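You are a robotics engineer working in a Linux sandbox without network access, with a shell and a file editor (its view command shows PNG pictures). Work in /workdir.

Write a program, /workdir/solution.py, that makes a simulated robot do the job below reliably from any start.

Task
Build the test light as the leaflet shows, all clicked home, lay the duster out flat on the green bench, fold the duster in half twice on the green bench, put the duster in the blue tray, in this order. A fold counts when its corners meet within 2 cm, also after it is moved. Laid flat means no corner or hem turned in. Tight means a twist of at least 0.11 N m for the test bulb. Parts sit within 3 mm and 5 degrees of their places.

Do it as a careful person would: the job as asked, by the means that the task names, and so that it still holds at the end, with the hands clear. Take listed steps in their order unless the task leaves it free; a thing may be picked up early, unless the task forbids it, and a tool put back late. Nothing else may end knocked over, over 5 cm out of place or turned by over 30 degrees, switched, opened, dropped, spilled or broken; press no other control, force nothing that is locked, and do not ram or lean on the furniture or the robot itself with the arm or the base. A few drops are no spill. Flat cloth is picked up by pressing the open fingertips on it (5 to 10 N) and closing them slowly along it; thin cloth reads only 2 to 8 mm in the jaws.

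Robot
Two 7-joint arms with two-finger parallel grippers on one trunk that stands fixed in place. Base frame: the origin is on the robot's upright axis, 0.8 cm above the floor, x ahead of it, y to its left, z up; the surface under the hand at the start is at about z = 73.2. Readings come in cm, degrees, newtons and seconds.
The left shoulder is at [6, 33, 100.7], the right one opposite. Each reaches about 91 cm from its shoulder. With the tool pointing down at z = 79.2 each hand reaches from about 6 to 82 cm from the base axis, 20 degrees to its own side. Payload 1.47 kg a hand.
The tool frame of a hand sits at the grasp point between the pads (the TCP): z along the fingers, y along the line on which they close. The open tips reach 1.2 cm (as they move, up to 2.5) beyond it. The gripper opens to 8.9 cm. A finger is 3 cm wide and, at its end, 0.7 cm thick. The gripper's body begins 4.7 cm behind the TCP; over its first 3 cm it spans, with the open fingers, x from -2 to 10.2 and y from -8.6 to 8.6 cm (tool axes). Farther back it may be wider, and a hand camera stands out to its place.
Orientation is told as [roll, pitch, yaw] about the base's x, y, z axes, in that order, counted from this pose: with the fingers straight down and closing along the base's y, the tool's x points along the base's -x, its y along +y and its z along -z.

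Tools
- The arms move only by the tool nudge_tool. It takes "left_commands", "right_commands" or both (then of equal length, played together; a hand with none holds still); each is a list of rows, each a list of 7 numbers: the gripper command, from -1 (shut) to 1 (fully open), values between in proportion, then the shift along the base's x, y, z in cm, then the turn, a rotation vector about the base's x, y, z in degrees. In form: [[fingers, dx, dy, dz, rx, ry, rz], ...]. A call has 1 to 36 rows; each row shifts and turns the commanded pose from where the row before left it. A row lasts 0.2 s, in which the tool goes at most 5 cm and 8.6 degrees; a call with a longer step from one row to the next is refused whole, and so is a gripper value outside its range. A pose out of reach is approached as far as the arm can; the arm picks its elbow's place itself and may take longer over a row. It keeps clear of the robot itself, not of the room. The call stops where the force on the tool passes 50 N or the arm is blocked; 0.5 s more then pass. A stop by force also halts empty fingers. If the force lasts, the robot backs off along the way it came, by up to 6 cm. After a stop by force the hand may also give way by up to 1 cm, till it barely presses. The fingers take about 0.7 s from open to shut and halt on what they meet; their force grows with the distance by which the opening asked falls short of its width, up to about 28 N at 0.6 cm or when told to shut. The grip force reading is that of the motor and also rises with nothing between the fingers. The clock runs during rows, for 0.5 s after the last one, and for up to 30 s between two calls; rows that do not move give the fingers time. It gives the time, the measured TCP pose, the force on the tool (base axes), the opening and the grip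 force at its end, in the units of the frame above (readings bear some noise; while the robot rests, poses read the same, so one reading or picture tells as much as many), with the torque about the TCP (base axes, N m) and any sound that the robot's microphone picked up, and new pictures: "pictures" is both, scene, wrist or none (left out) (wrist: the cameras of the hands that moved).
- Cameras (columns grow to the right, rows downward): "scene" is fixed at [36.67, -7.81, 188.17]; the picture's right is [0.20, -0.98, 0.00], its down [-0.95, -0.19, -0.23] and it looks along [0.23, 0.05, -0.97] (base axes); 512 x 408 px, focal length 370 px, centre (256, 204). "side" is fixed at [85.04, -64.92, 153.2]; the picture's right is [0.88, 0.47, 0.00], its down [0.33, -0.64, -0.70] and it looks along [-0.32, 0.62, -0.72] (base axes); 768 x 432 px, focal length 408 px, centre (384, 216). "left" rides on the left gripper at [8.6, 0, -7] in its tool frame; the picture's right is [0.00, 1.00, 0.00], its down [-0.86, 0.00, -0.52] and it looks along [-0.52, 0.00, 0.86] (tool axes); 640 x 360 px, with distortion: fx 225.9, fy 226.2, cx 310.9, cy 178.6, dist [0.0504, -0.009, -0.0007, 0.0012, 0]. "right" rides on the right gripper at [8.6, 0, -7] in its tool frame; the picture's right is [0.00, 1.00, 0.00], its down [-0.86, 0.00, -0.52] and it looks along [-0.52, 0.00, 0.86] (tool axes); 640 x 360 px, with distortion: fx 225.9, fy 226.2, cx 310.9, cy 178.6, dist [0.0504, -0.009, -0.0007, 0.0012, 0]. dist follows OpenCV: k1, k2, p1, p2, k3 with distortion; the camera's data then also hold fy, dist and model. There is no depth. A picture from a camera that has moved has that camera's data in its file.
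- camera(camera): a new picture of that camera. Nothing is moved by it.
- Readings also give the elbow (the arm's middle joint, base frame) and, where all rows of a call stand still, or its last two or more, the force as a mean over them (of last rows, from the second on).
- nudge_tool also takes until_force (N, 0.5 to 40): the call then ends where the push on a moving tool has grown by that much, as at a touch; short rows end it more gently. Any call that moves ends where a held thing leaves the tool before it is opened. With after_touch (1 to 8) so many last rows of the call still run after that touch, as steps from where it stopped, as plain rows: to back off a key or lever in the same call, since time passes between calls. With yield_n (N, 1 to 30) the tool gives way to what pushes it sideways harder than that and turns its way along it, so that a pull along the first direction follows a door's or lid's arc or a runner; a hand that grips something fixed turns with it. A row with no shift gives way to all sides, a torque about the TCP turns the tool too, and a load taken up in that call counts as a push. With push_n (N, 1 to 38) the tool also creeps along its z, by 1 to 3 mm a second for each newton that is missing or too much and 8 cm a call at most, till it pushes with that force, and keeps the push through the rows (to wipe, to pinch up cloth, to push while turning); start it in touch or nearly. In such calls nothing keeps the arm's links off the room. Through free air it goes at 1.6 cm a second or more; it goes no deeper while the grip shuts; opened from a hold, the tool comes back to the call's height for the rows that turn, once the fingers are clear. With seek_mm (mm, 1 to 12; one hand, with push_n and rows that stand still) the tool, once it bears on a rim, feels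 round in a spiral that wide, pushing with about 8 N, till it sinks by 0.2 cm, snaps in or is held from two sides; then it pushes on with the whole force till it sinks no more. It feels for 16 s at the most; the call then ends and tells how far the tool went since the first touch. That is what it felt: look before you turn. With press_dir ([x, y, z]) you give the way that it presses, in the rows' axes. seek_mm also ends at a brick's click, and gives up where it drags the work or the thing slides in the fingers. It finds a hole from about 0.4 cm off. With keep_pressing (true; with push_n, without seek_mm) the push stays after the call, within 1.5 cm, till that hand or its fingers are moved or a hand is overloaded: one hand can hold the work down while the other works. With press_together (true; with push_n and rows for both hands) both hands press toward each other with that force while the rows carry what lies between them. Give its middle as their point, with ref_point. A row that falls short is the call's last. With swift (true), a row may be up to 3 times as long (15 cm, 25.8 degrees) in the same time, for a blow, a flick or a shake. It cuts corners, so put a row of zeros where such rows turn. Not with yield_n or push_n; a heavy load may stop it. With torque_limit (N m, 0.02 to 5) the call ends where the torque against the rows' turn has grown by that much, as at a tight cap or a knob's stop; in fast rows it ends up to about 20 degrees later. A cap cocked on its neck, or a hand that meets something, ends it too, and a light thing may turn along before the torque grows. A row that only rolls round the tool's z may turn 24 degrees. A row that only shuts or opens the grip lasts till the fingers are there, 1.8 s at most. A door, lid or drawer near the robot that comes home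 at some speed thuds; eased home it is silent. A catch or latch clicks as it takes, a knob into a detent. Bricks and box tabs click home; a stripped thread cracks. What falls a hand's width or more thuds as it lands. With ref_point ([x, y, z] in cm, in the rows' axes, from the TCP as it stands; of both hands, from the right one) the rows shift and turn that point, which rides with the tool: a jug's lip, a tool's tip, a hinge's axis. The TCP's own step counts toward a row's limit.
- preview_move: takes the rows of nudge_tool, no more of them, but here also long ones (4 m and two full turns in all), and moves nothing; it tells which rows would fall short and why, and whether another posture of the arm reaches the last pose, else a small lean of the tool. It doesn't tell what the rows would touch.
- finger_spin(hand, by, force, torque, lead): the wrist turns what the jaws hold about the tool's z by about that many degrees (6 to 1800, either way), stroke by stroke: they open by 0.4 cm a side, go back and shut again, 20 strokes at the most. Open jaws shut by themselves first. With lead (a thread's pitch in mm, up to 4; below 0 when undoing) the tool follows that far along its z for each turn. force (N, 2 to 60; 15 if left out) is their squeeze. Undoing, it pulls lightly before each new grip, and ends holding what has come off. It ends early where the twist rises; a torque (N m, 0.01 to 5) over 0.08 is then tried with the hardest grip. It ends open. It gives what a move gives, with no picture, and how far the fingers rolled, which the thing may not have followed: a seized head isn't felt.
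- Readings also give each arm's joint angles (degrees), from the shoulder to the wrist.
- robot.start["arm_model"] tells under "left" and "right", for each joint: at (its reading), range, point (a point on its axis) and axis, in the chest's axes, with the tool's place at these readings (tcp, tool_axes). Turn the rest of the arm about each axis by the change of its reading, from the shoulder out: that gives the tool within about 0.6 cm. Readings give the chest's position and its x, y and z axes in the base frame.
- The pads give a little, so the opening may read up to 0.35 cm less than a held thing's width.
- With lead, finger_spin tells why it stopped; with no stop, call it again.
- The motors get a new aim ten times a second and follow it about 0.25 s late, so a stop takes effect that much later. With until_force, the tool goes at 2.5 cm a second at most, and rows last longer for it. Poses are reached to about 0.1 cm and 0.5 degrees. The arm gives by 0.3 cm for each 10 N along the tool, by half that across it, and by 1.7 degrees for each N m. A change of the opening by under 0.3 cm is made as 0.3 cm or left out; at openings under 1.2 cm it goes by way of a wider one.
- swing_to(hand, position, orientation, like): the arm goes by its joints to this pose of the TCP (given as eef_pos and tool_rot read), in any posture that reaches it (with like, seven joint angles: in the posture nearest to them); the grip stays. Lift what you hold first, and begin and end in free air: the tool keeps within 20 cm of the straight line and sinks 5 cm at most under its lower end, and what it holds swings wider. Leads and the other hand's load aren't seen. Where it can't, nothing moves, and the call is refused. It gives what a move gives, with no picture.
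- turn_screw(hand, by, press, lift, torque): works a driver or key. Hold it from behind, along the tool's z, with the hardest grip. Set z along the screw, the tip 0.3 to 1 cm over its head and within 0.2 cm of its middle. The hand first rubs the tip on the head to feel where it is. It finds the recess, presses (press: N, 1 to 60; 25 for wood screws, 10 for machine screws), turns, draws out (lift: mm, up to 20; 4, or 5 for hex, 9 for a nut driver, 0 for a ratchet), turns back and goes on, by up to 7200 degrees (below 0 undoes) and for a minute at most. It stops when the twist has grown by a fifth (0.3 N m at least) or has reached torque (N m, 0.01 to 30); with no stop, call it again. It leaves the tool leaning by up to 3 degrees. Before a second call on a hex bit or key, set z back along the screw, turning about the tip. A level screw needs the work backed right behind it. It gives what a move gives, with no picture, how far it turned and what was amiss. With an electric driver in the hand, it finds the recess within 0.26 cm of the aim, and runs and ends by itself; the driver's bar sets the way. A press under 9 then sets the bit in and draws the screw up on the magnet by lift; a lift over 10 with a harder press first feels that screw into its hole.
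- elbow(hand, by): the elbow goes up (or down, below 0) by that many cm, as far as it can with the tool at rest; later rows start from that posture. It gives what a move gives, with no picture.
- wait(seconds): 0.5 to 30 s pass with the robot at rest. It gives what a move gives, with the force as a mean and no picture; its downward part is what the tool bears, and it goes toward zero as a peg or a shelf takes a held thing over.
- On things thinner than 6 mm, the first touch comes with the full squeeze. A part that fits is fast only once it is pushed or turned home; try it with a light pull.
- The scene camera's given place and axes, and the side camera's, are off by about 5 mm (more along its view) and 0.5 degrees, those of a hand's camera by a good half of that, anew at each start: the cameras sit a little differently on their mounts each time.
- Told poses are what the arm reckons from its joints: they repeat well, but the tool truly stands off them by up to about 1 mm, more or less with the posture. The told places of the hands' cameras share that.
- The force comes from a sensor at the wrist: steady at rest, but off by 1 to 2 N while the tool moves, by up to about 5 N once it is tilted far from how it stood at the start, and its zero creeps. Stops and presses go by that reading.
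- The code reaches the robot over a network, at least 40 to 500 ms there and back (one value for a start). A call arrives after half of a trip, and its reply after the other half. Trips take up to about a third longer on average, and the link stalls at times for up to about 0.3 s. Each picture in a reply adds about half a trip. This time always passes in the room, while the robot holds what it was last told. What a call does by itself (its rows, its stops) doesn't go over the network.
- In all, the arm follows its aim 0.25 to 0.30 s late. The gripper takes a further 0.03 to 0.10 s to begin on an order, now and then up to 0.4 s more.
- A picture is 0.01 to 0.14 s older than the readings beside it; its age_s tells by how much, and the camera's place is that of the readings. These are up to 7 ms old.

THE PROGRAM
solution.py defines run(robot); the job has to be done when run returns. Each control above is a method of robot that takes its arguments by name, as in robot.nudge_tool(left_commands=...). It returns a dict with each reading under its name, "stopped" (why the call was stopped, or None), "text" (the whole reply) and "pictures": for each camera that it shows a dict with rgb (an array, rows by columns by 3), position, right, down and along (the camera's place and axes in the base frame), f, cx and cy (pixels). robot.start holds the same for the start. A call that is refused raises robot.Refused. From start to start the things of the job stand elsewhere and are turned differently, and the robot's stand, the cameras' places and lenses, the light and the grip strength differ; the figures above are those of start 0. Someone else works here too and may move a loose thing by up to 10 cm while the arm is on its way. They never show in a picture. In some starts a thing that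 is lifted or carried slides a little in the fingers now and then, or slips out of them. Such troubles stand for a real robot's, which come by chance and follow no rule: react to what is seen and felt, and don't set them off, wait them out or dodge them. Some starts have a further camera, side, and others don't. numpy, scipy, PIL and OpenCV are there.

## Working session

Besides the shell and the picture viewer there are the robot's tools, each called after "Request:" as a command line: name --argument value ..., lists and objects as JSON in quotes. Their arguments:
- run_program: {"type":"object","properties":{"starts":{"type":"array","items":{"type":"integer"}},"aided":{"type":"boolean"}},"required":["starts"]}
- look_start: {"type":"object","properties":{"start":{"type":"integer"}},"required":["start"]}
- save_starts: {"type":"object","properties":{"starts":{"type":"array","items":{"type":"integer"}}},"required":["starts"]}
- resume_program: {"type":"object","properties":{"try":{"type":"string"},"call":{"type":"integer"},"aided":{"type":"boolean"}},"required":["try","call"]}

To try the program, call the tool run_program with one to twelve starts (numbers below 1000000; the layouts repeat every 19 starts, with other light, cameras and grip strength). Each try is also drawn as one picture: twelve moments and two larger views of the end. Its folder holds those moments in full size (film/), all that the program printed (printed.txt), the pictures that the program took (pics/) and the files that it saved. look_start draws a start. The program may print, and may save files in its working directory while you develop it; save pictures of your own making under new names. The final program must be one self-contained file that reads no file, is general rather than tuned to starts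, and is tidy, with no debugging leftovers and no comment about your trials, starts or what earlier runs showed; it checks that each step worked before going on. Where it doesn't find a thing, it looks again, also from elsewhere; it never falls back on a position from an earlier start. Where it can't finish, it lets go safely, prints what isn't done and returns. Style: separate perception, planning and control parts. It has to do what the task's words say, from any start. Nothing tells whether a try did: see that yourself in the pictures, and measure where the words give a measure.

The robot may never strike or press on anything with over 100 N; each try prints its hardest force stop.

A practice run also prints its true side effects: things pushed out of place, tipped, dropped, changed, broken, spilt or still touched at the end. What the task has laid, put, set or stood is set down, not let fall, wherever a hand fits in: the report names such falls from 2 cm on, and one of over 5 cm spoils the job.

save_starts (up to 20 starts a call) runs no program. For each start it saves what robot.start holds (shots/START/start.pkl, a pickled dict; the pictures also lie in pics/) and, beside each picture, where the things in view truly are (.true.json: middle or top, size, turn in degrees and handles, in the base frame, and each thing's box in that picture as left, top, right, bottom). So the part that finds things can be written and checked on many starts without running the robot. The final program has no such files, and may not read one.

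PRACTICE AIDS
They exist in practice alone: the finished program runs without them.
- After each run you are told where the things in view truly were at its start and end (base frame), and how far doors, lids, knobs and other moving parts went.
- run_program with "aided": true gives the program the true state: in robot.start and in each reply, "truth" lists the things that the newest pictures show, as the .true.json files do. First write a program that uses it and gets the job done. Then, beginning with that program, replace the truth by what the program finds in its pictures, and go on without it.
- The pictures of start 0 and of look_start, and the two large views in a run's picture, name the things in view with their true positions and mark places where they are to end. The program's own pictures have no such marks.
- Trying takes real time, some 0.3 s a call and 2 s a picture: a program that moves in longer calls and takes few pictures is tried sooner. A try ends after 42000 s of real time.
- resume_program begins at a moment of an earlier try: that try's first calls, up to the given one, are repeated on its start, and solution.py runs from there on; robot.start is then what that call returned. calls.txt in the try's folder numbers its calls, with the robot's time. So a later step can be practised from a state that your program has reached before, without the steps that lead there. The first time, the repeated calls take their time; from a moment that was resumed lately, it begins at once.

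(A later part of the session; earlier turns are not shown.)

```bash
cd /workdir && cat src/80_duster.py src/90_run.py
```

```text
class Folder:
    """Lays the duster out flat, folds it twice and puts it in the tray. It looks at the duster before each step."""

    TUGS = np.array([(1, 1), (-1, -1), (1, -1), (-1, 1)])

    def __init__(self, cell):
        self.cell, self.scene, self.hand, self.planner = cell, cell.scene, cell.use(cell.left), None
        self.folds, self.tugs, self.misses, self.is_hem_bent = [], 0, 0, False
        self.survey()
        self.place = self.last_seen = np.array([self.scene.low[0] + 21, (self.scene.tray[1, 3] - 1) / 2])

    def survey(self):
        """Looks over the bench between the board and the wall."""
        views, wall = [], self.scene.high[1]
        for x, y in ((0, 8), (14, 27), (-10, 30), (-3, wall - 15), (8, wall - 20), (-12, wall - 20)):
            try:
                views.append(self.cell.look(self.hand, slab(24, 24, 0, 1) + (x, y, 0), 34))
                if len(views) > 3:
                    return self.scene.update_duster_side(views)
            except Mishap as mishap:
                print(f"Looking for the tray: {mishap}.")
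        raise Failure("the blue tray is nowhere to be seen")

    def find_tray(self):
        """Looks for the tray where it was, and else all over."""
        try:
            self.scene.update_tray([self.cell.look(self.hand, apply(self.scene.tray, TRAY * 1.15), 32)])
        except Mishap:
            self.survey()

    def finish(self):
        for _ in self.cell.rounds(45):
            try:
                duster, self.planner = self.look(), FoldPlanner(self.scene, self.cell.hands)
                if len(self.folds) == 2 and self.is_stowed(duster):
                    return
                while self.folds and not is_folded(duster, self.folds):
                    self.folds.pop()
                if not self.folds and not is_flat(duster, allowance=self.tugs > 11):
                    self.spread(duster)
                else:
                    (self.fold_first, self.fold_second, self.stow)[len(self.folds)](duster)
            except Mishap as mishap:
                print(f"The duster: {mishap}; looking again.")
                for hand in self.cell.hands:
                    hand.let_go()
        raise Failure("the duster won't take its shape")

    def is_in_tray(self, places):
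        return np.abs(apply(inverse(self.scene.tray), at_height(places, 0))).max() < TRAY_SIDE / 2

    def is_stowed(self, duster):
        """Whether the duster lies in the tray. There it can't be put right, since the tray would slide along with it."""
        self.find_tray()
        if self.is_in_tray(duster.middle) and not (self.is_in_tray(duster.points) and is_folded(duster, self.folds)):
            print("The duster is in the tray, but it doesn't lie neatly.")
        return self.is_in_tray(duster.middle)

    def level(self):
        """The height of the duster's outline."""
        return 0.15 + 0.2 * len(self.folds) + TRAY_FLOOR * self.is_in_tray(self.last_seen)

    def look(self):
        """The duster's whole outline, from above the place where it should be or else from wherever it is found."""
        hand, side = self.cell.use(self.hand), (34, 30, 19)[len(self.folds)]
        elsewhere = iter([self.place, self.scene.tray[:2, 3], (10, 10), (-10, 10), (15, 40)])
        area, views = slab(side, side, 0, 0) + at_height(self.last_seen, 0), []
        for _ in range(9):
            views.append(self.cell.look(hand, area, 5 + side))
            duster = Outline.find(views, "yellow", self.level(), (self.scene.low[0] - 4, -10), (30, self.scene.high[1]))
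            if not duster:
                area = slab(side, side, 0, 0) + at_height(next(elsewhere, self.place), 0)
            elif len(duster.hidden):
                area = at_height(duster.hidden[::8, None] + 2 * self.TUGS, 0).reshape(-1, 3)
            else:
                self.last_seen = duster.middle
                return duster
        raise Failure("the duster is nowhere to be seen")

    def check_unmoved(self, hand, duster):
        hand.rest()
        if not duster.is_seen_in(hand.view(), "yellow"):
            raise Mishap("it has moved")

    def spread(self, duster):
        """Drags the next corner out; what trails behind it is drawn flat. If that won't do, it is draped in between."""
        space, way = self.scene.space(more=[self.hand.stands]), self.TUGS[self.tugs % 4]
        self.tugs += 1
        if self.tugs > 5 and self.tugs % 5 == 2:
            self.drape(space, duster)
        else:
            goal = np.maximum(self.place + way * (16.5, 13.5), self.scene.low + 1.7)
            self.hand.drag(space, plan_tug(space, self.hand, duster, way, goal), TUG_OPENING)
        self.last_seen = self.place

    def drape(self, space, duster):
        """Slides the bluntest corner out over the bench's front edge, where it falls open, and back.

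        A hand that has too little room there presses on the duster farther back than its middle.
        """
        corner = bearing(min(duster.corners().reshape(4, 2) - duster.middle, key=length))
        places = np.array([self.place - (6, 0), (self.scene.low[0] + 5, self.place[1]), self.place])
        for back, angle in itertools.product((0, 4, 8), sorted(wrap(np.array([135, -135]) - corner), key=abs)):
            poses = plan_turn(space, self.hand, duster.middle + back * heading(-angle), places + back * BACK, angle)
            if poses is not None:
                break
        self.hand.drag(space, poses, TURN_OPENING)

    def fold_first(self, duster):
        """Both hands drag the flat duster to the front edge and lift it. They swing it along briskly, so that its lower end trails."""
        near = duster.corners()[0]
        carry = self.planner.first_fold(length(near[0] - near[1]), THIN_OVERHANG + (0, -0.25, 0.25)[self.misses % 3])
        if not carry:
            raise Mishap("the hands can't reach its corners")
        team, self.cell.parked = Team(*self.cell.hands), []
        presses = [scoop.pressing(at_height(near.mean(0), 0), heading(bearing(near[0] - near[1]) - 90)) for scoop in carry.scoops]
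        for hand, pose in zip(team.hands, presses):
            hand.travel(self.scene.space(), raised(pose, 4), TUG_OPENING)
        self.check_unmoved(self.hand, duster)
        team.slide([presses, [scoop.pressing(carry.start, BACK) for scoop in carry.scoops]])
        team.move(raised(team.poses, 2.5))
        team.move(carry.taking[0], opening=FULL_OPENING)
        self.take_hem(team, carry)
        team.move(*carry.way[:-3], step=2.5)
        team.move(*carry.way[-3:-1], step=4.99)
        team.move(carry.way[-1], step=1.8)
        offsets = self.find_hem(team, carry, DUSTER_SIDE)
        skew = (offsets[0] - offsets[1]) @ carry.along / DUSTER_SIDE
        self.fold_over(team, carry, [offsets.mean(0) - (0, 0.2) + scoop.aside * skew * carry.along for scoop in carry.scoops])

    def fold_second(self, duster):
        lengthwise = duster.axes(self.folds[0])[1]
        carry = self.prepare(duster, self.planner.second_fold, self.handiest([lengthwise, -lengthwise]))
        if carry:
            team = self.pick_up(duster, carry)
            offset = self.find_hem(team, carry, DUSTER_SIDE / 2).mean(0)
            self.fold_over(team, carry, [offset + 0.25 * carry.along - (0, np.clip(offset[1] / 2, -0.3, 0.3))])

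    def stow(self, duster):
        """Carries the duster by a hem, near the four corners so that they stay together."""
        self.planner, way = FoldPlanner(self.scene, self.cell.hands), self.handiest([duster.axes(fold)[0] for fold in self.folds])
        aside = -STOW_ASIDE * np.sign(sum(self.folds) @ duster.axes(way)[1])
        carry = self.prepare(duster, lambda ends: self.planner.stow(ends, aside), way)
        if carry:
            team = self.pick_up(duster, carry)
            self.last_seen = self.scene.tray[:2, 3]
            team.glide(carry.landing, Scoop.RELEASE, 1.4)

    def handiest(self, ways):
        """The one of the duster's directions that is to point to the back. A hem that was caught badly is turned away."""
        return max(ways, key=lambda way: way[0] - 3 * (self.is_hem_bent and way[0] > 0.8))

    def prepare(self, duster, plan, way):
        """The planned carry, if a hem juts over the front edge and the way points to the back.

        Else the duster is turned where there is room for that, and slid to the edge.
        """
        angle, ends = -bearing(way), duster.ends(way, FOLDED_LENGTHS[len(self.folds) - 1])
        carry = abs(angle) < 5 and -0.4 < self.planner.edge - ends[0, 0] - THICK_OVERHANG < 0.7 and plan(ends)
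        if not carry:
            space, place = self.scene.space(), self.planner.scooping_place(plan, length(ends[1] - ends[0]))
            is_close = abs(angle) < 10 and abs(duster.middle[1] - place[1]) < 4
            places = [place] if is_close else [(place[0] + 4, self.place[1]), place + (3, 0), place]
            self.hand.drag(space, plan_turn(space, self.hand, ends.mean(0), places, angle), TURN_OPENING)
            self.folds = [heading(bearing(fold) + angle) for fold in self.folds]
            self.last_seen, self.is_hem_bent = place, False
        return carry

    def pick_up(self, duster, carry):
        hand = self.cell.use(carry.scoops[0].hand)
        hand.travel(self.scene.space(), carry.taking[0, 0], FULL_OPENING)
        self.check_unmoved(hand, duster)
        self.take_hem(Team(hand), carry)
        Team(hand).move(*carry.way, step=1.8)
        return Team(hand)

    def take_hem(self, team, carry):
        """Scoops the hem up. A grip that misses a layer or bunches the hem is let go, though less readily each time."""
        team.move(carry.taking[1], step=2)
        team.glide(carry.taking[2:], Scoop.OPENINGS[2:], 0.8)
        thin, thick = np.add(GRIP_READINGS[len(self.folds)], self.misses // 2 * np.array([-0.04, 0.1]))
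        if not all(max(thin, 0.1) < hand.opening < thick for hand in team.hands):
            self.misses, self.is_hem_bent = self.misses + 1, True
            team.glide(self.planner.putting_back(carry), Scoop.RELEASE[3:], 1.4)
            raise Mishap("its hem wasn't caught well")
        self.misses, self.is_hem_bent = 0, False
        for hand in team.hands:
            hand.raise_elbow()

    @staticmethod
    def find_hem(team, carry, width):
        """How far the left and the right corner of the hem that is on the bench lie from their planned places."""
        team.hands[0].rest()
        views, offsets = [hand.view() for hand in team.hands], []
        for view, side in zip((views[0], views[-1]), heading(bearing(carry.along) + (90, -90)) * np.sign(carry.along[0])):
            place = carry.hem + side * width / 2
            outline = Outline.find([view], "yellow", 0.15, place - 14, place + 14)
            corner = outline and outline.corner_near(place, side - carry.along)
            if corner is None:
                raise Mishap("it doesn't lie as it should")
            offsets.append(corner - place)
        return np.array(offsets)

    def fold_over(self, team, carry, offsets):
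        self.folds.append(carry.along)
        self.last_seen = carry.hem + carry.along * DUSTER_SIDE / 4
        team.glide(self.planner.landing(carry, offsets), Scoop.RELEASE, 1.4)


def do_job(cell, to_do):
    """Works through the job and strikes each finished step off the list."""
    cell.find_bench()
    builder = Builder(cell)
    for part in KIT:
        builder.fit(part)
        to_do.pop(0)
    builder.check_catches()
    Folder(cell).finish()
    to_do.pop(0)
    builder.check_catches()


def run(robot):
    cell = Workcell(Link(robot))
    to_do = [f"fit the {part.name}" for part in KIT] + ["lay the duster flat, fold it twice and put it in the tray", "check the catches"]
    try:
        do_job(cell, to_do)
    except (Failure, Mishap) as trouble:
        print(f"Stopped because {trouble}. Not done: {'; '.join(to_do)}.")
    for hand in cell.hands if cell.scene else ():
        try:
            hand.let_go()
            cell.park(hand)
        except Mishap as mishap:
            print(f"The {hand.side} hand isn't parked: {mishap}.")
```

```bash
cd /workdir && cat src/55_fold.py
```

```text
def cloth_poses(space, hand, tips, attitudes, opening, margin=0.5):
    """The easiest poses that bring the fingertips' lowest edge through the points, or None, and their cost.

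    `attitudes` offers an azimuth, a lean and a cost for the whole way.
    Off the surface, the hand leans along its arm where that eases its reach.
    """
    best, lowest, easings = None, np.inf, np.array([0, 8, -8, 16, -16, 26, -26, 38, -38])
    leans = easings[:, None, None] * heading(hand.outward(tips)) * (tips[:, 2:] > 1)
    for azimuth, lean, cost in sorted(attitudes, key=lambda offer: offer[2]):
        if cost >= lowest:
            break
        rotations = np.array([[attitude(azimuth, lean + more) for more in row] for row in leans])
        to_middle = UP * np.abs(rotations[..., 2, :1]) + at_height(lean / max(length(lean), 12), 0)
        poses, chosen = tips_at(tips + PAD_HALF_WIDTH * to_middle, rotations, opening), []
        costs = space.strain(hand, poses.reshape(-1, 4, 4)).reshape(poses.shape[:2]) / 2 + np.abs(easings)[:, None] / 24
        for station in range(len(tips)) if cost + costs.min(0).sum() < lowest else ():
            choice, effort = space.cheapest(poses[:, station, None], costs[:, station], opening, margin, 1.2, lowest - cost)
            if choice is None:
                break
            chosen, cost = chosen + [poses[choice, station]], cost + effort
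        if len(chosen) == len(tips):
            best, lowest = np.array(chosen), cost
    return best, lowest


def plan_tug(space, hand, duster, way, goal):
    """Poses that press on the duster's corner that points that way, and drag it as near to the goal as is clear. Or None."""
    liking = duster.points @ unit(way) + 10 * duster.sharpness
    for _ in range(6):
        index = np.argmax(liking)
        start = duster.points[index] + 1.4 * duster.inward[index]
        liking[length(duster.points - start) < 2.5] = -np.inf
        outward = heading(hand.outward(start))
        attitudes = [(bearing(goal - start) + flip + angle, outward * lean, abs(angle) / 30 + abs(lean) / 8)
                     for flip in (0, 180) for angle in (0, 30, -30, 60, -60, 90) for lean in (0, 12, -12, 24, -24, 36)]
        for share in (1, 0.9, 0.8, 0.6):
            way_along = np.linspace(start, start + share * (goal - start), 6)
            tips = at_height(way_along[[0, *range(6), -1]], [7] + [PRESS_HEIGHT] * 6 + [7])
            poses, _ = cloth_poses(space, hand, tips, attitudes, TUG_OPENING, margin=0.8)
            if poses is not None and space.clearance(hand.way(poses[1], poses[-2], 1), TUG_OPENING).min() > 0.6:
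                return poses[[0, 1, -2, -1]]
    return None


def plan_turn(space, hand, middle, places, angle):
    """Poses that press on the duster and slide it through the places, turning it by the angle on the first leg. Or None."""
    course = [*np.linspace(middle, places[0], 5), *places[1:]]
    tips = at_height([middle, *course, places[-1]], [7] + [PRESS_HEIGHT] * len(course) + [7])
    offers = [tips_at(tips, np.array([attitude(azimuth) for azimuth in azimuths]), TURN_OPENING)
              for azimuths in np.arange(0, 360, 20)[:, None] + np.interp(range(len(tips)), (1, 5), (0, angle))
              if keeps_off_stops(hand, tips, azimuths)]
    choice, _ = space.best(hand, offers, np.zeros(len(offers)), TURN_OPENING, 0.5)
    return None if choice is None else np.delete(offers[choice], (2, 3, 4), 0)


def keeps_off_stops(hand, places, azimuths):
    """Whether the wrist can follow the azimuths through the places without unwinding."""
    return np.ptp(np.round((azimuths - hand.outward(places)) / 360)) == 0


def easiest(plans):
    return min(filter(None, plans), key=lambda plan: plan.cost, default=None)


@dataclass
class Scoop:
    """How a hand takes a hem that juts over the bench's front edge, `aside` of its middle, with the camera `facing` left or right.

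    The lower finger dips below the edge, meets the hem and turns it up, so that the fingers take all layers by their faces.
    To spare its arm, the hand may dip with a `roll` to the left, and shut with another roll and less of a `lean`.
    Two hands `toe` the hem the way that it is to fall, or its slack middle may flop back.
    """

    hand: object
    overhang: float
    aside: float
    facing: int
    roll: float
    last_roll: float
    lean: float
    last_lean: float
    toe: float = 0

    OPENINGS, RELEASE = (8.8, 8.8, 8.8, 8.8, 2.6, 1.3, 0, 0), (0, 0, 0, 0, 1.3, 4.2, 4.2)
    LANDING_STYLES = ((18, 30, 0), (32, 30, 0), (11, 30, 0), (14, 24, 0), (14, 24, 12), (14, 24, -12),
                      (11, 18, 0), (32, 18, 0), (11, 18, 12), (11, 18, -12), (7, 12, 0), (4, 6, 0))

    def __post_init__(self):
        self.dip = min(FULL_OPENING * heading(self.lean)[1] - PAD_HALF_WIDTH * abs(heading(self.roll)[1]) - 0.3, 2.3)
        self.cost = ((self.roll ** 2 + self.last_roll ** 2 / 2) / 100 + (25 - self.lean) / 4 + (10 - self.last_lean) / 8
                     + 12 * (2.3 - self.dip) ** 2)

    def poses(self, hem, along, stations, way_up=1, rolls=(), toe=0):
        """The tool poses for stations: the lower fingertip's run from the hem along the duster, its height, lean and opening."""
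        runs, heights, leans, openings = np.transpose(stations)[..., None]
        left, rolls = way_up * heading(bearing(along) + 90), [*rolls] + [self.last_roll] * len(runs)
        rotations = np.array([turn(at_height(-way_up * lean * left, 0)) @ attitude(bearing(self.facing * left) + toe, roll * left)
                              for lean, roll in zip(leans, rolls)])
        across = rotations[:, :, 1] * np.sign(rotations[0, :2, 1] @ along)
        tips = hem + at_height(runs * along + self.aside * left, 0) + heights * UP
        return tips_at(tips + across * openings / 2, rotations, openings)

    def taking(self, hem, along, onward=()):
        """The poses that take the hem and go on through the runs and heights."""
        edge = self.overhang - 0.3
        low = min(self.dip * heading(self.lean)[1], edge) - 0.3
        under = min(edge - low, 0.75)
        runs = -0.8, low, low + under, edge + 0.3, 2.65, 2.9, 3.4, 3.5
        heights = 1.6, -self.dip, min(1.4 * under - self.dip, -1.15), 1.3, 1.3, 1.3, 1.3, 1.4
        stations = zip(runs, heights, [max(self.last_lean, 0), self.lean, self.lean, 14, *[self.last_lean] * 4], self.OPENINGS)
        return self.poses(hem, along, [*stations, *((*station, min(self.last_lean, 0), 0) for station in onward)], rolls=[self.roll] * 4)

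    def landing(self, hem, along, way_up, early_lean, lean, roll, toe, approach):
        """The poses that come through the runs and heights, lay the hem down and slip out from under it."""
        runs, heights = (8.3, 4.3, 2.3, 2.1, 0.9, -1.8, -1.1), (8.8, 5, 2.5, 1, 1, 1, 7)
        stations = zip(runs, heights, [0.8 * lean] + [lean] * 5 + [0.7 * lean], self.RELEASE)
        rolls = self.last_roll + np.repeat((0, roll), (len(approach), len(runs)))
        return self.poses(hem, along, [*((*station, early_lean, 0) for station in approach), *stations], way_up, rolls, toe * way_up)

    def landings(self, hem, along, way_up, approach=()):
        """Landings that differ in lean, roll and toe, and their costs. A hem that is to fall to the back can do without toe."""
        styles = [(*style, toe) for style in self.LANDING_STYLES for toe in {self.toe, 0}]
        costs = [(not 0.5 * lean < early < lean) + (30 - lean) ** 2 / 40 + abs(roll) / 12 + (toe != self.toe) * (15 if way_up > 0 else 1)
                 for early, lean, roll, toe in styles]
        return [self.landing(hem, along, way_up, *style, approach) for style in styles], np.array(costs)

    def pressing(self, hem, along):
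        """The pose in which the fingertips are about to press on the duster beside its hem."""
        lean = min(self.last_lean, 0)
        return self.poses(hem, along, [(self.overhang + 1.3, PRESS_HEIGHT - 2.2 * heading(lean)[1], lean, TUG_OPENING)])[0]


def keep_apart(scoops):
    """Whether two hands keep clear of each other while they take a hem."""
    lefts, rights = (scoop.taking((0, 0, 0), BACK)[3::4] for scoop in scoops)
    return all(Space(apply(left, GRIPPER_SKIN), np.inf).clearance([right], 0)[0] > 0.5 for left, right in zip(lefts, rights))


@dataclass
class Carry:
    """How the hands take a hem, their way from there, and how they lay the duster down. Each station has a pose for each hand."""

    scoops: list
    taking: np.ndarray
    way: np.ndarray
    landing: np.ndarray
    start: np.ndarray
    hem: np.ndarray
    along: np.ndarray
    way_up: int
    cost: float


class FoldPlanner:
    """Plans the carries that begin at the bench's front edge, where the arms' stands are in the way."""

    def __init__(self, scene, hands):
        self.scene, self.hands, self.edge, self.spaces = scene, hands, scene.low[0], {}
        for hand in hands:
            self.spaces[hand] = scene.space(more=[hand.stands])
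            self.spaces[hand].floor, self.spaces[hand].straight_wrist_cost = -0.25, 4

    def room(self, middle, sides):
        """How far a duster with these sides lies from the nearest obstacle."""
        body = grid(middle - np.divide(sides, 2), middle + np.divide(sides, 2), 1)
        return self.spaces[self.hands[0]].tree.query(at_height(body, 0.5))[0].min()

    def scoops(self, hand, hem, aside=0):
        """The easiest ways for the hand to take a hem whose middle is there: one for each facing and roll."""
        is_far = abs(hem[1] + aside - hand.shoulder[1]) > 50
        ways = itertools.product((1, -1), (0, 10, -10, 17, -17, 24, -24, 30, -30), (25, 20, 17.5, 15), (10, 0, -12))
        offers = [Scoop(hand, self.edge - hem[0], aside, facing, roll, roll * is_far, *leans) for facing, roll, *leans in ways]
        space, takings, found = self.spaces[hand], np.array([offer.taking(at_height(hem, 0), BACK) for offer in offers]), set()
        poses, which = np.unique(takings.reshape(-1, 4, 4), axis=0, return_inverse=True)
        costs = space.strain(hand, poses)[which.reshape(len(offers), -1)].max(1) + [offer.cost for offer in offers]
        for index in np.argsort(costs)[:np.isfinite(costs).sum()]:
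            kind = offers[index].facing, offers[index].roll
            if kind not in found and space.clearance(takings[index], FULL_OPENING).min() > 0.3:
                found.add(kind)
                offers[index].cost = costs[index]
                yield offers[index]

    def best(self, hand, options, costs, opening, roomy=0.6, lowest=np.inf):
        """The cheapest of the options that the hand can follow, and its cost."""
        costs = np.where([keeps_off_stops(hand, poses[:, :3, 3], bearing(poses[:, :3, 0])) for poses in options], costs, np.inf)
        choice, cost = self.spaces[hand].best(hand, options, costs, opening, 0.2, roomy, lowest)
        return (options[0], np.inf) if choice is None else (options[choice], cost)

    def carry(self, scoops, start, along, onward, approach, landings, roomy=0.6):
        """The easiest carry, or None. The runs and heights of `onward` and `approach` lead from the scoops to the landing.

        Each landing offers a place for the hem, the direction in which the duster lies from there, its way up and a cost.
        """
        start, best = at_height(start, 0), None
        rises = [scoop.taking(start, along, onward) for scoop in scoops]
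        effort = sum(self.best(scoop.hand, [rise], scoop.cost, FULL_OPENING)[1] for scoop, rise in zip(scoops, rises))
        for hem, way, way_up, cost in sorted(landings, key=lambda landing: landing[3]):
            paths, cost, lowest = [], cost + effort + 1 - way_up * way @ along, best.cost if best else np.inf
            for scoop, rise in zip(scoops, rises):
                if cost < lowest:
                    falls, costs = scoop.landings(hem, way, way_up, approach)
                    options = [np.concatenate([scoop.hand.way(rise[-1], fall[0], 9, 48)[11:-1:12], fall]) for fall in falls]
                    fall, cost = self.best(scoop.hand, options, cost + costs, Scoop.RELEASE[-1], roomy, lowest)
                    paths.append(np.concatenate([rise, fall[3:]]))
            if cost < lowest:
                legs = np.split(np.stack(paths, 1), [len(Scoop.OPENINGS), -len(Scoop.RELEASE)])
                best = Carry(scoops, *legs, start, hem[:2], way, way_up, cost)
        return best

    def landing(self, carry, offsets):
        """The landing with as much of each hand's offset as keeps it clear."""
        shares, paths = np.array([1, 0.75, 0.5, 0]), []
        for scoop, offset in zip(carry.scoops, offsets):
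            options, costs = zip(*(scoop.landings(at_height(carry.hem + share * offset, 0), carry.along, carry.way_up) for share in shares))
            costs = costs + 20 * (1 - shares[:, None]) * length(offset)
            paths.append(self.best(scoop.hand, np.concatenate(options), costs.ravel(), Scoop.RELEASE[-1])[0])
        return np.stack(paths, 1)

    def putting_back(self, carry):
        """The end of a landing right where the hem was taken, with as much lean as comes easily."""
        paths = []
        for scoop in carry.scoops:
            leans = np.array([scoop.last_lean, 18, 24, 30])
            options = [scoop.landing(carry.start, BACK, 1, lean, lean, 0, 0, ())[3:] for lean in leans]
            paths.append(self.best(scoop.hand, options, (30 - leans) / 6, Scoop.RELEASE[-1])[0])
        return np.stack(paths, 1)

    def first_fold(self, width, overhang):
        """Both hands let the duster hang from its near corners, lay its lower half down and bring their hem back over it."""
        limits = BOARD_SIZE[1] / 2 + width / 2 + 0.8, apply(self.scene.tray, TRAY)[:, 1].min() - width / 2 - 0.8
        hang, landings, carries = DUSTER_SIDE - GRIP_DEPTH, [], []
        approach = np.array([(0, 2.8), (0, 1.5), (4, -0.8), (8, -3.7), (15.5, -12.5)]) + (-HEM_RUN, hang)
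        for way_up, depth, aside in itertools.product((1, -1), (10, 13, 16, 20, 24, 28), (0, -2, 2)):
            middle = np.array([self.edge + depth + way_up, np.mean(limits) + aside])
            if self.room(middle, (width / 2 + 2, width)) > 0.5:
                hem = at_height(middle - way_up * BACK * width / 4, 0)
                landings.append((hem, way_up * BACK, way_up, depth / 8 + abs(aside) + max(self.edge + 8 - hem[0], 0)))
        for inset, y in itertools.product(CORNER_INSETS, np.linspace(*limits, 3)):
            start, cost = (self.edge - overhang, y), 5 * (inset - CORNER_INSETS[0])
            if any(carry and carry.cost < cost + 5 for carry in carries):
                break
            pairs = itertools.product(self.scoops(self.hands[0], start, width / 2 - inset),
                                      self.scoops(self.hands[1], start, CORNER_INSETS[0] - width / 2))
            for pair in itertools.islice(filter(keep_apart, sorted(pairs, key=lambda pair: pair[0].cost + pair[1].cost)), 2):
                pair[0].toe, pair[1].toe = -25, 25
                offers = [(*landing[:3], landing[3] + cost) for landing in landings]
                carries.append(self.carry(pair, start, BACK, [(7, 4), (12, 10)], approach, offers, roomy=2))
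        return easiest(carries)

    def second_fold(self, ends):
        """One hand takes the strip's near end over to its far end. If that is far off, it draws the strip nearer as it rises."""
        back = unit(ends[0] - ends[1])
        scoops = [scoop for hand in self.hands for scoop in itertools.islice(self.scoops(hand, ends[0]), 2)]
        return easiest(self.carry([scoop], ends[0], -back, [(5.4 - pull / 2, 5), (8.5 - pull, 10), (13.7 - pull, 10.5)], [],
                                  [(at_height(ends[1] + max(pull - 2.3, 0) * back, 0), back, -1, pull ** 2 / 30)])
                       for scoop in scoops for pull in (0, 6, 10, 14))

    def stow(self, ends, aside):
        """The hand beside the tray lays the folded duster in it. Turning it over would shift its layers.

        If the hand reaches that far, it brings the lower end in over the far rim, which keeps it from tucking under.
        """
        hand, tray, size, carries = self.hands[0], self.scene.tray, DUSTER_SIDE / 2, []
        for scoop, (far, cost) in itertools.product(itertools.islice(self.scoops(hand, ends[0], aside), 2), ((17.5, 0), (size, 6))):
            landings = [(at_height(tray[:2, 3] - (size / 2 - 1.3) * way, TRAY_FLOOR), way, way_up, cost + 8 * (1 - way_up))
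                        for way in heading(bearing(tray[:3, 0]) + np.arange(0, 360, 90)) for way_up in (1, -1)]
            carries.append(self.carry([scoop], ends[0], unit(ends[1] - ends[0]), [(5.4, 5), (9, 10), (size, 17)],
                                      [(far, 17), (far, 12), (far / 2 + 4, 11)], landings))
        return easiest(carries)

    def scooping_place(self, plan, size):
        """Where at the front edge the plan is easiest to carry out, for a duster of that length, even if it lies a little aside."""
        ys, costs = np.arange(0, self.scene.tray[1, 3], 2), []
        places = np.stack([np.full_like(ys, self.edge - THICK_OVERHANG - 0.15 + size / 2), ys], 1)
        for place in places:
            is_free = self.room(place, (size, DUSTER_SIDE / 2)) > 0.7
            carry = is_free and plan(place + np.outer((-size / 2, size / 2), BACK))
            costs.append(carry.cost if carry else 50 if is_free else 100)
        return places[1 + np.argmin(np.convolve(costs + np.abs(ys - ys.mean()) / 8, (1, 3, 1), "valid"))]
```

```bash
cd /workdir && echo 'QUIT[0]=False' > dev/v.py && ./build.sh dev/trace.py dev/x1.py dev/v.py && echo ok
```

```text
ok
```

Request:
run_program --starts '[163]' --aided true

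```text
start 163: the program ran to its end; ended at 464 s after 257 calls; force stops 0; side effects: none; picture: runs/175_start163/film.png
truly, at the start (base frame, cm): skirt ring middle [35.9, -21.2, 74.2], turned 96.0 degrees; bulb holder middle [44.4, -2.1, 75.3], turned -153.0 degrees; test bulb middle [34.5, -3.5, 75.2], turned 70.0 degrees; switch module middle [68.8, -32.8, 74.5], turned 175.0 degrees; fuse bridge middle [61.7, -29.8, 74.0], turned 31.0 degrees; pilot neon middle [65.5, -24.1, 74.0], turned 109.0 degrees; probe terminal middle [40.8, -16.2, 74.0], turned 130.0 degrees; duster middle [57.9, 16.5, 74.8], its own corners [[50.1, 24.4, 74.2], [51.9, 14.6, 73.5], [54.8, 2.4, 75.7], [66.1, 21.0, 73.4]], 36% lying open; green bench top [59.5, -35.9, 73.3], turned -101.0 degrees; blue tray top [59.2, 39.1, 73.7], turned -101.0 degrees; solder reel middle [43.9, -45.1, 77.6], turned -101.0 degrees; folded beige shorts middle [40.2, -46.9, 75.7], turned -100.0 degrees; folded beige shorts middle [38.0, -48.0, 74.1], turned -103.0 degrees; red tape middle [35.8, -52.1, 77.5], turned -101.0 degrees; blue tray middle [59.2, 39.1, 74.7], turned -101.0 degrees
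truly, at the end (base frame, cm): skirt ring middle [35.9, -21.2, 74.2], turned 96.0 degrees; bulb holder middle [44.4, -2.1, 75.3], turned -153.0 degrees; test bulb middle [34.5, -3.5, 75.2], turned 70.0 degrees; switch module middle [68.8, -32.8, 74.5], turned 175.0 degrees; fuse bridge middle [61.7, -29.8, 74.0], turned 31.0 degrees; pilot neon middle [65.5, -24.1, 74.0], turned 109.0 degrees; probe terminal middle [40.8, -16.2, 74.0], turned 130.0 degrees; duster middle [59.8, 38.0, 74.0], its own corners [[51.3, 33.6, 73.8], [51.3, 34.2, 73.9], [51.5, 34.0, 74.0], [51.6, 35.4, 74.2]], 26% lying open; green bench top [59.5, -35.9, 73.3], turned -101.0 degrees; blue tray top [59.2, 39.1, 73.7], turned -101.0 degrees; red tape middle [35.8, -52.1, 77.5], turned -101.0 degrees; blue tray middle [59.2, 39.1, 74.7], turned -101.0 degrees; solder reel middle [43.9, -45.1, 77.6], turned -101.0 degrees; folded beige shorts middle [40.2, -46.9, 75.7], turned -100.0 degrees; folded beige shorts middle [38.0, -48.0, 74.1], turned -103.0 degrees; dish middle [60.8, -54.6, 74.4], turned -101.0 degrees
The duster: its hem wasn't caught well; looking again.
```

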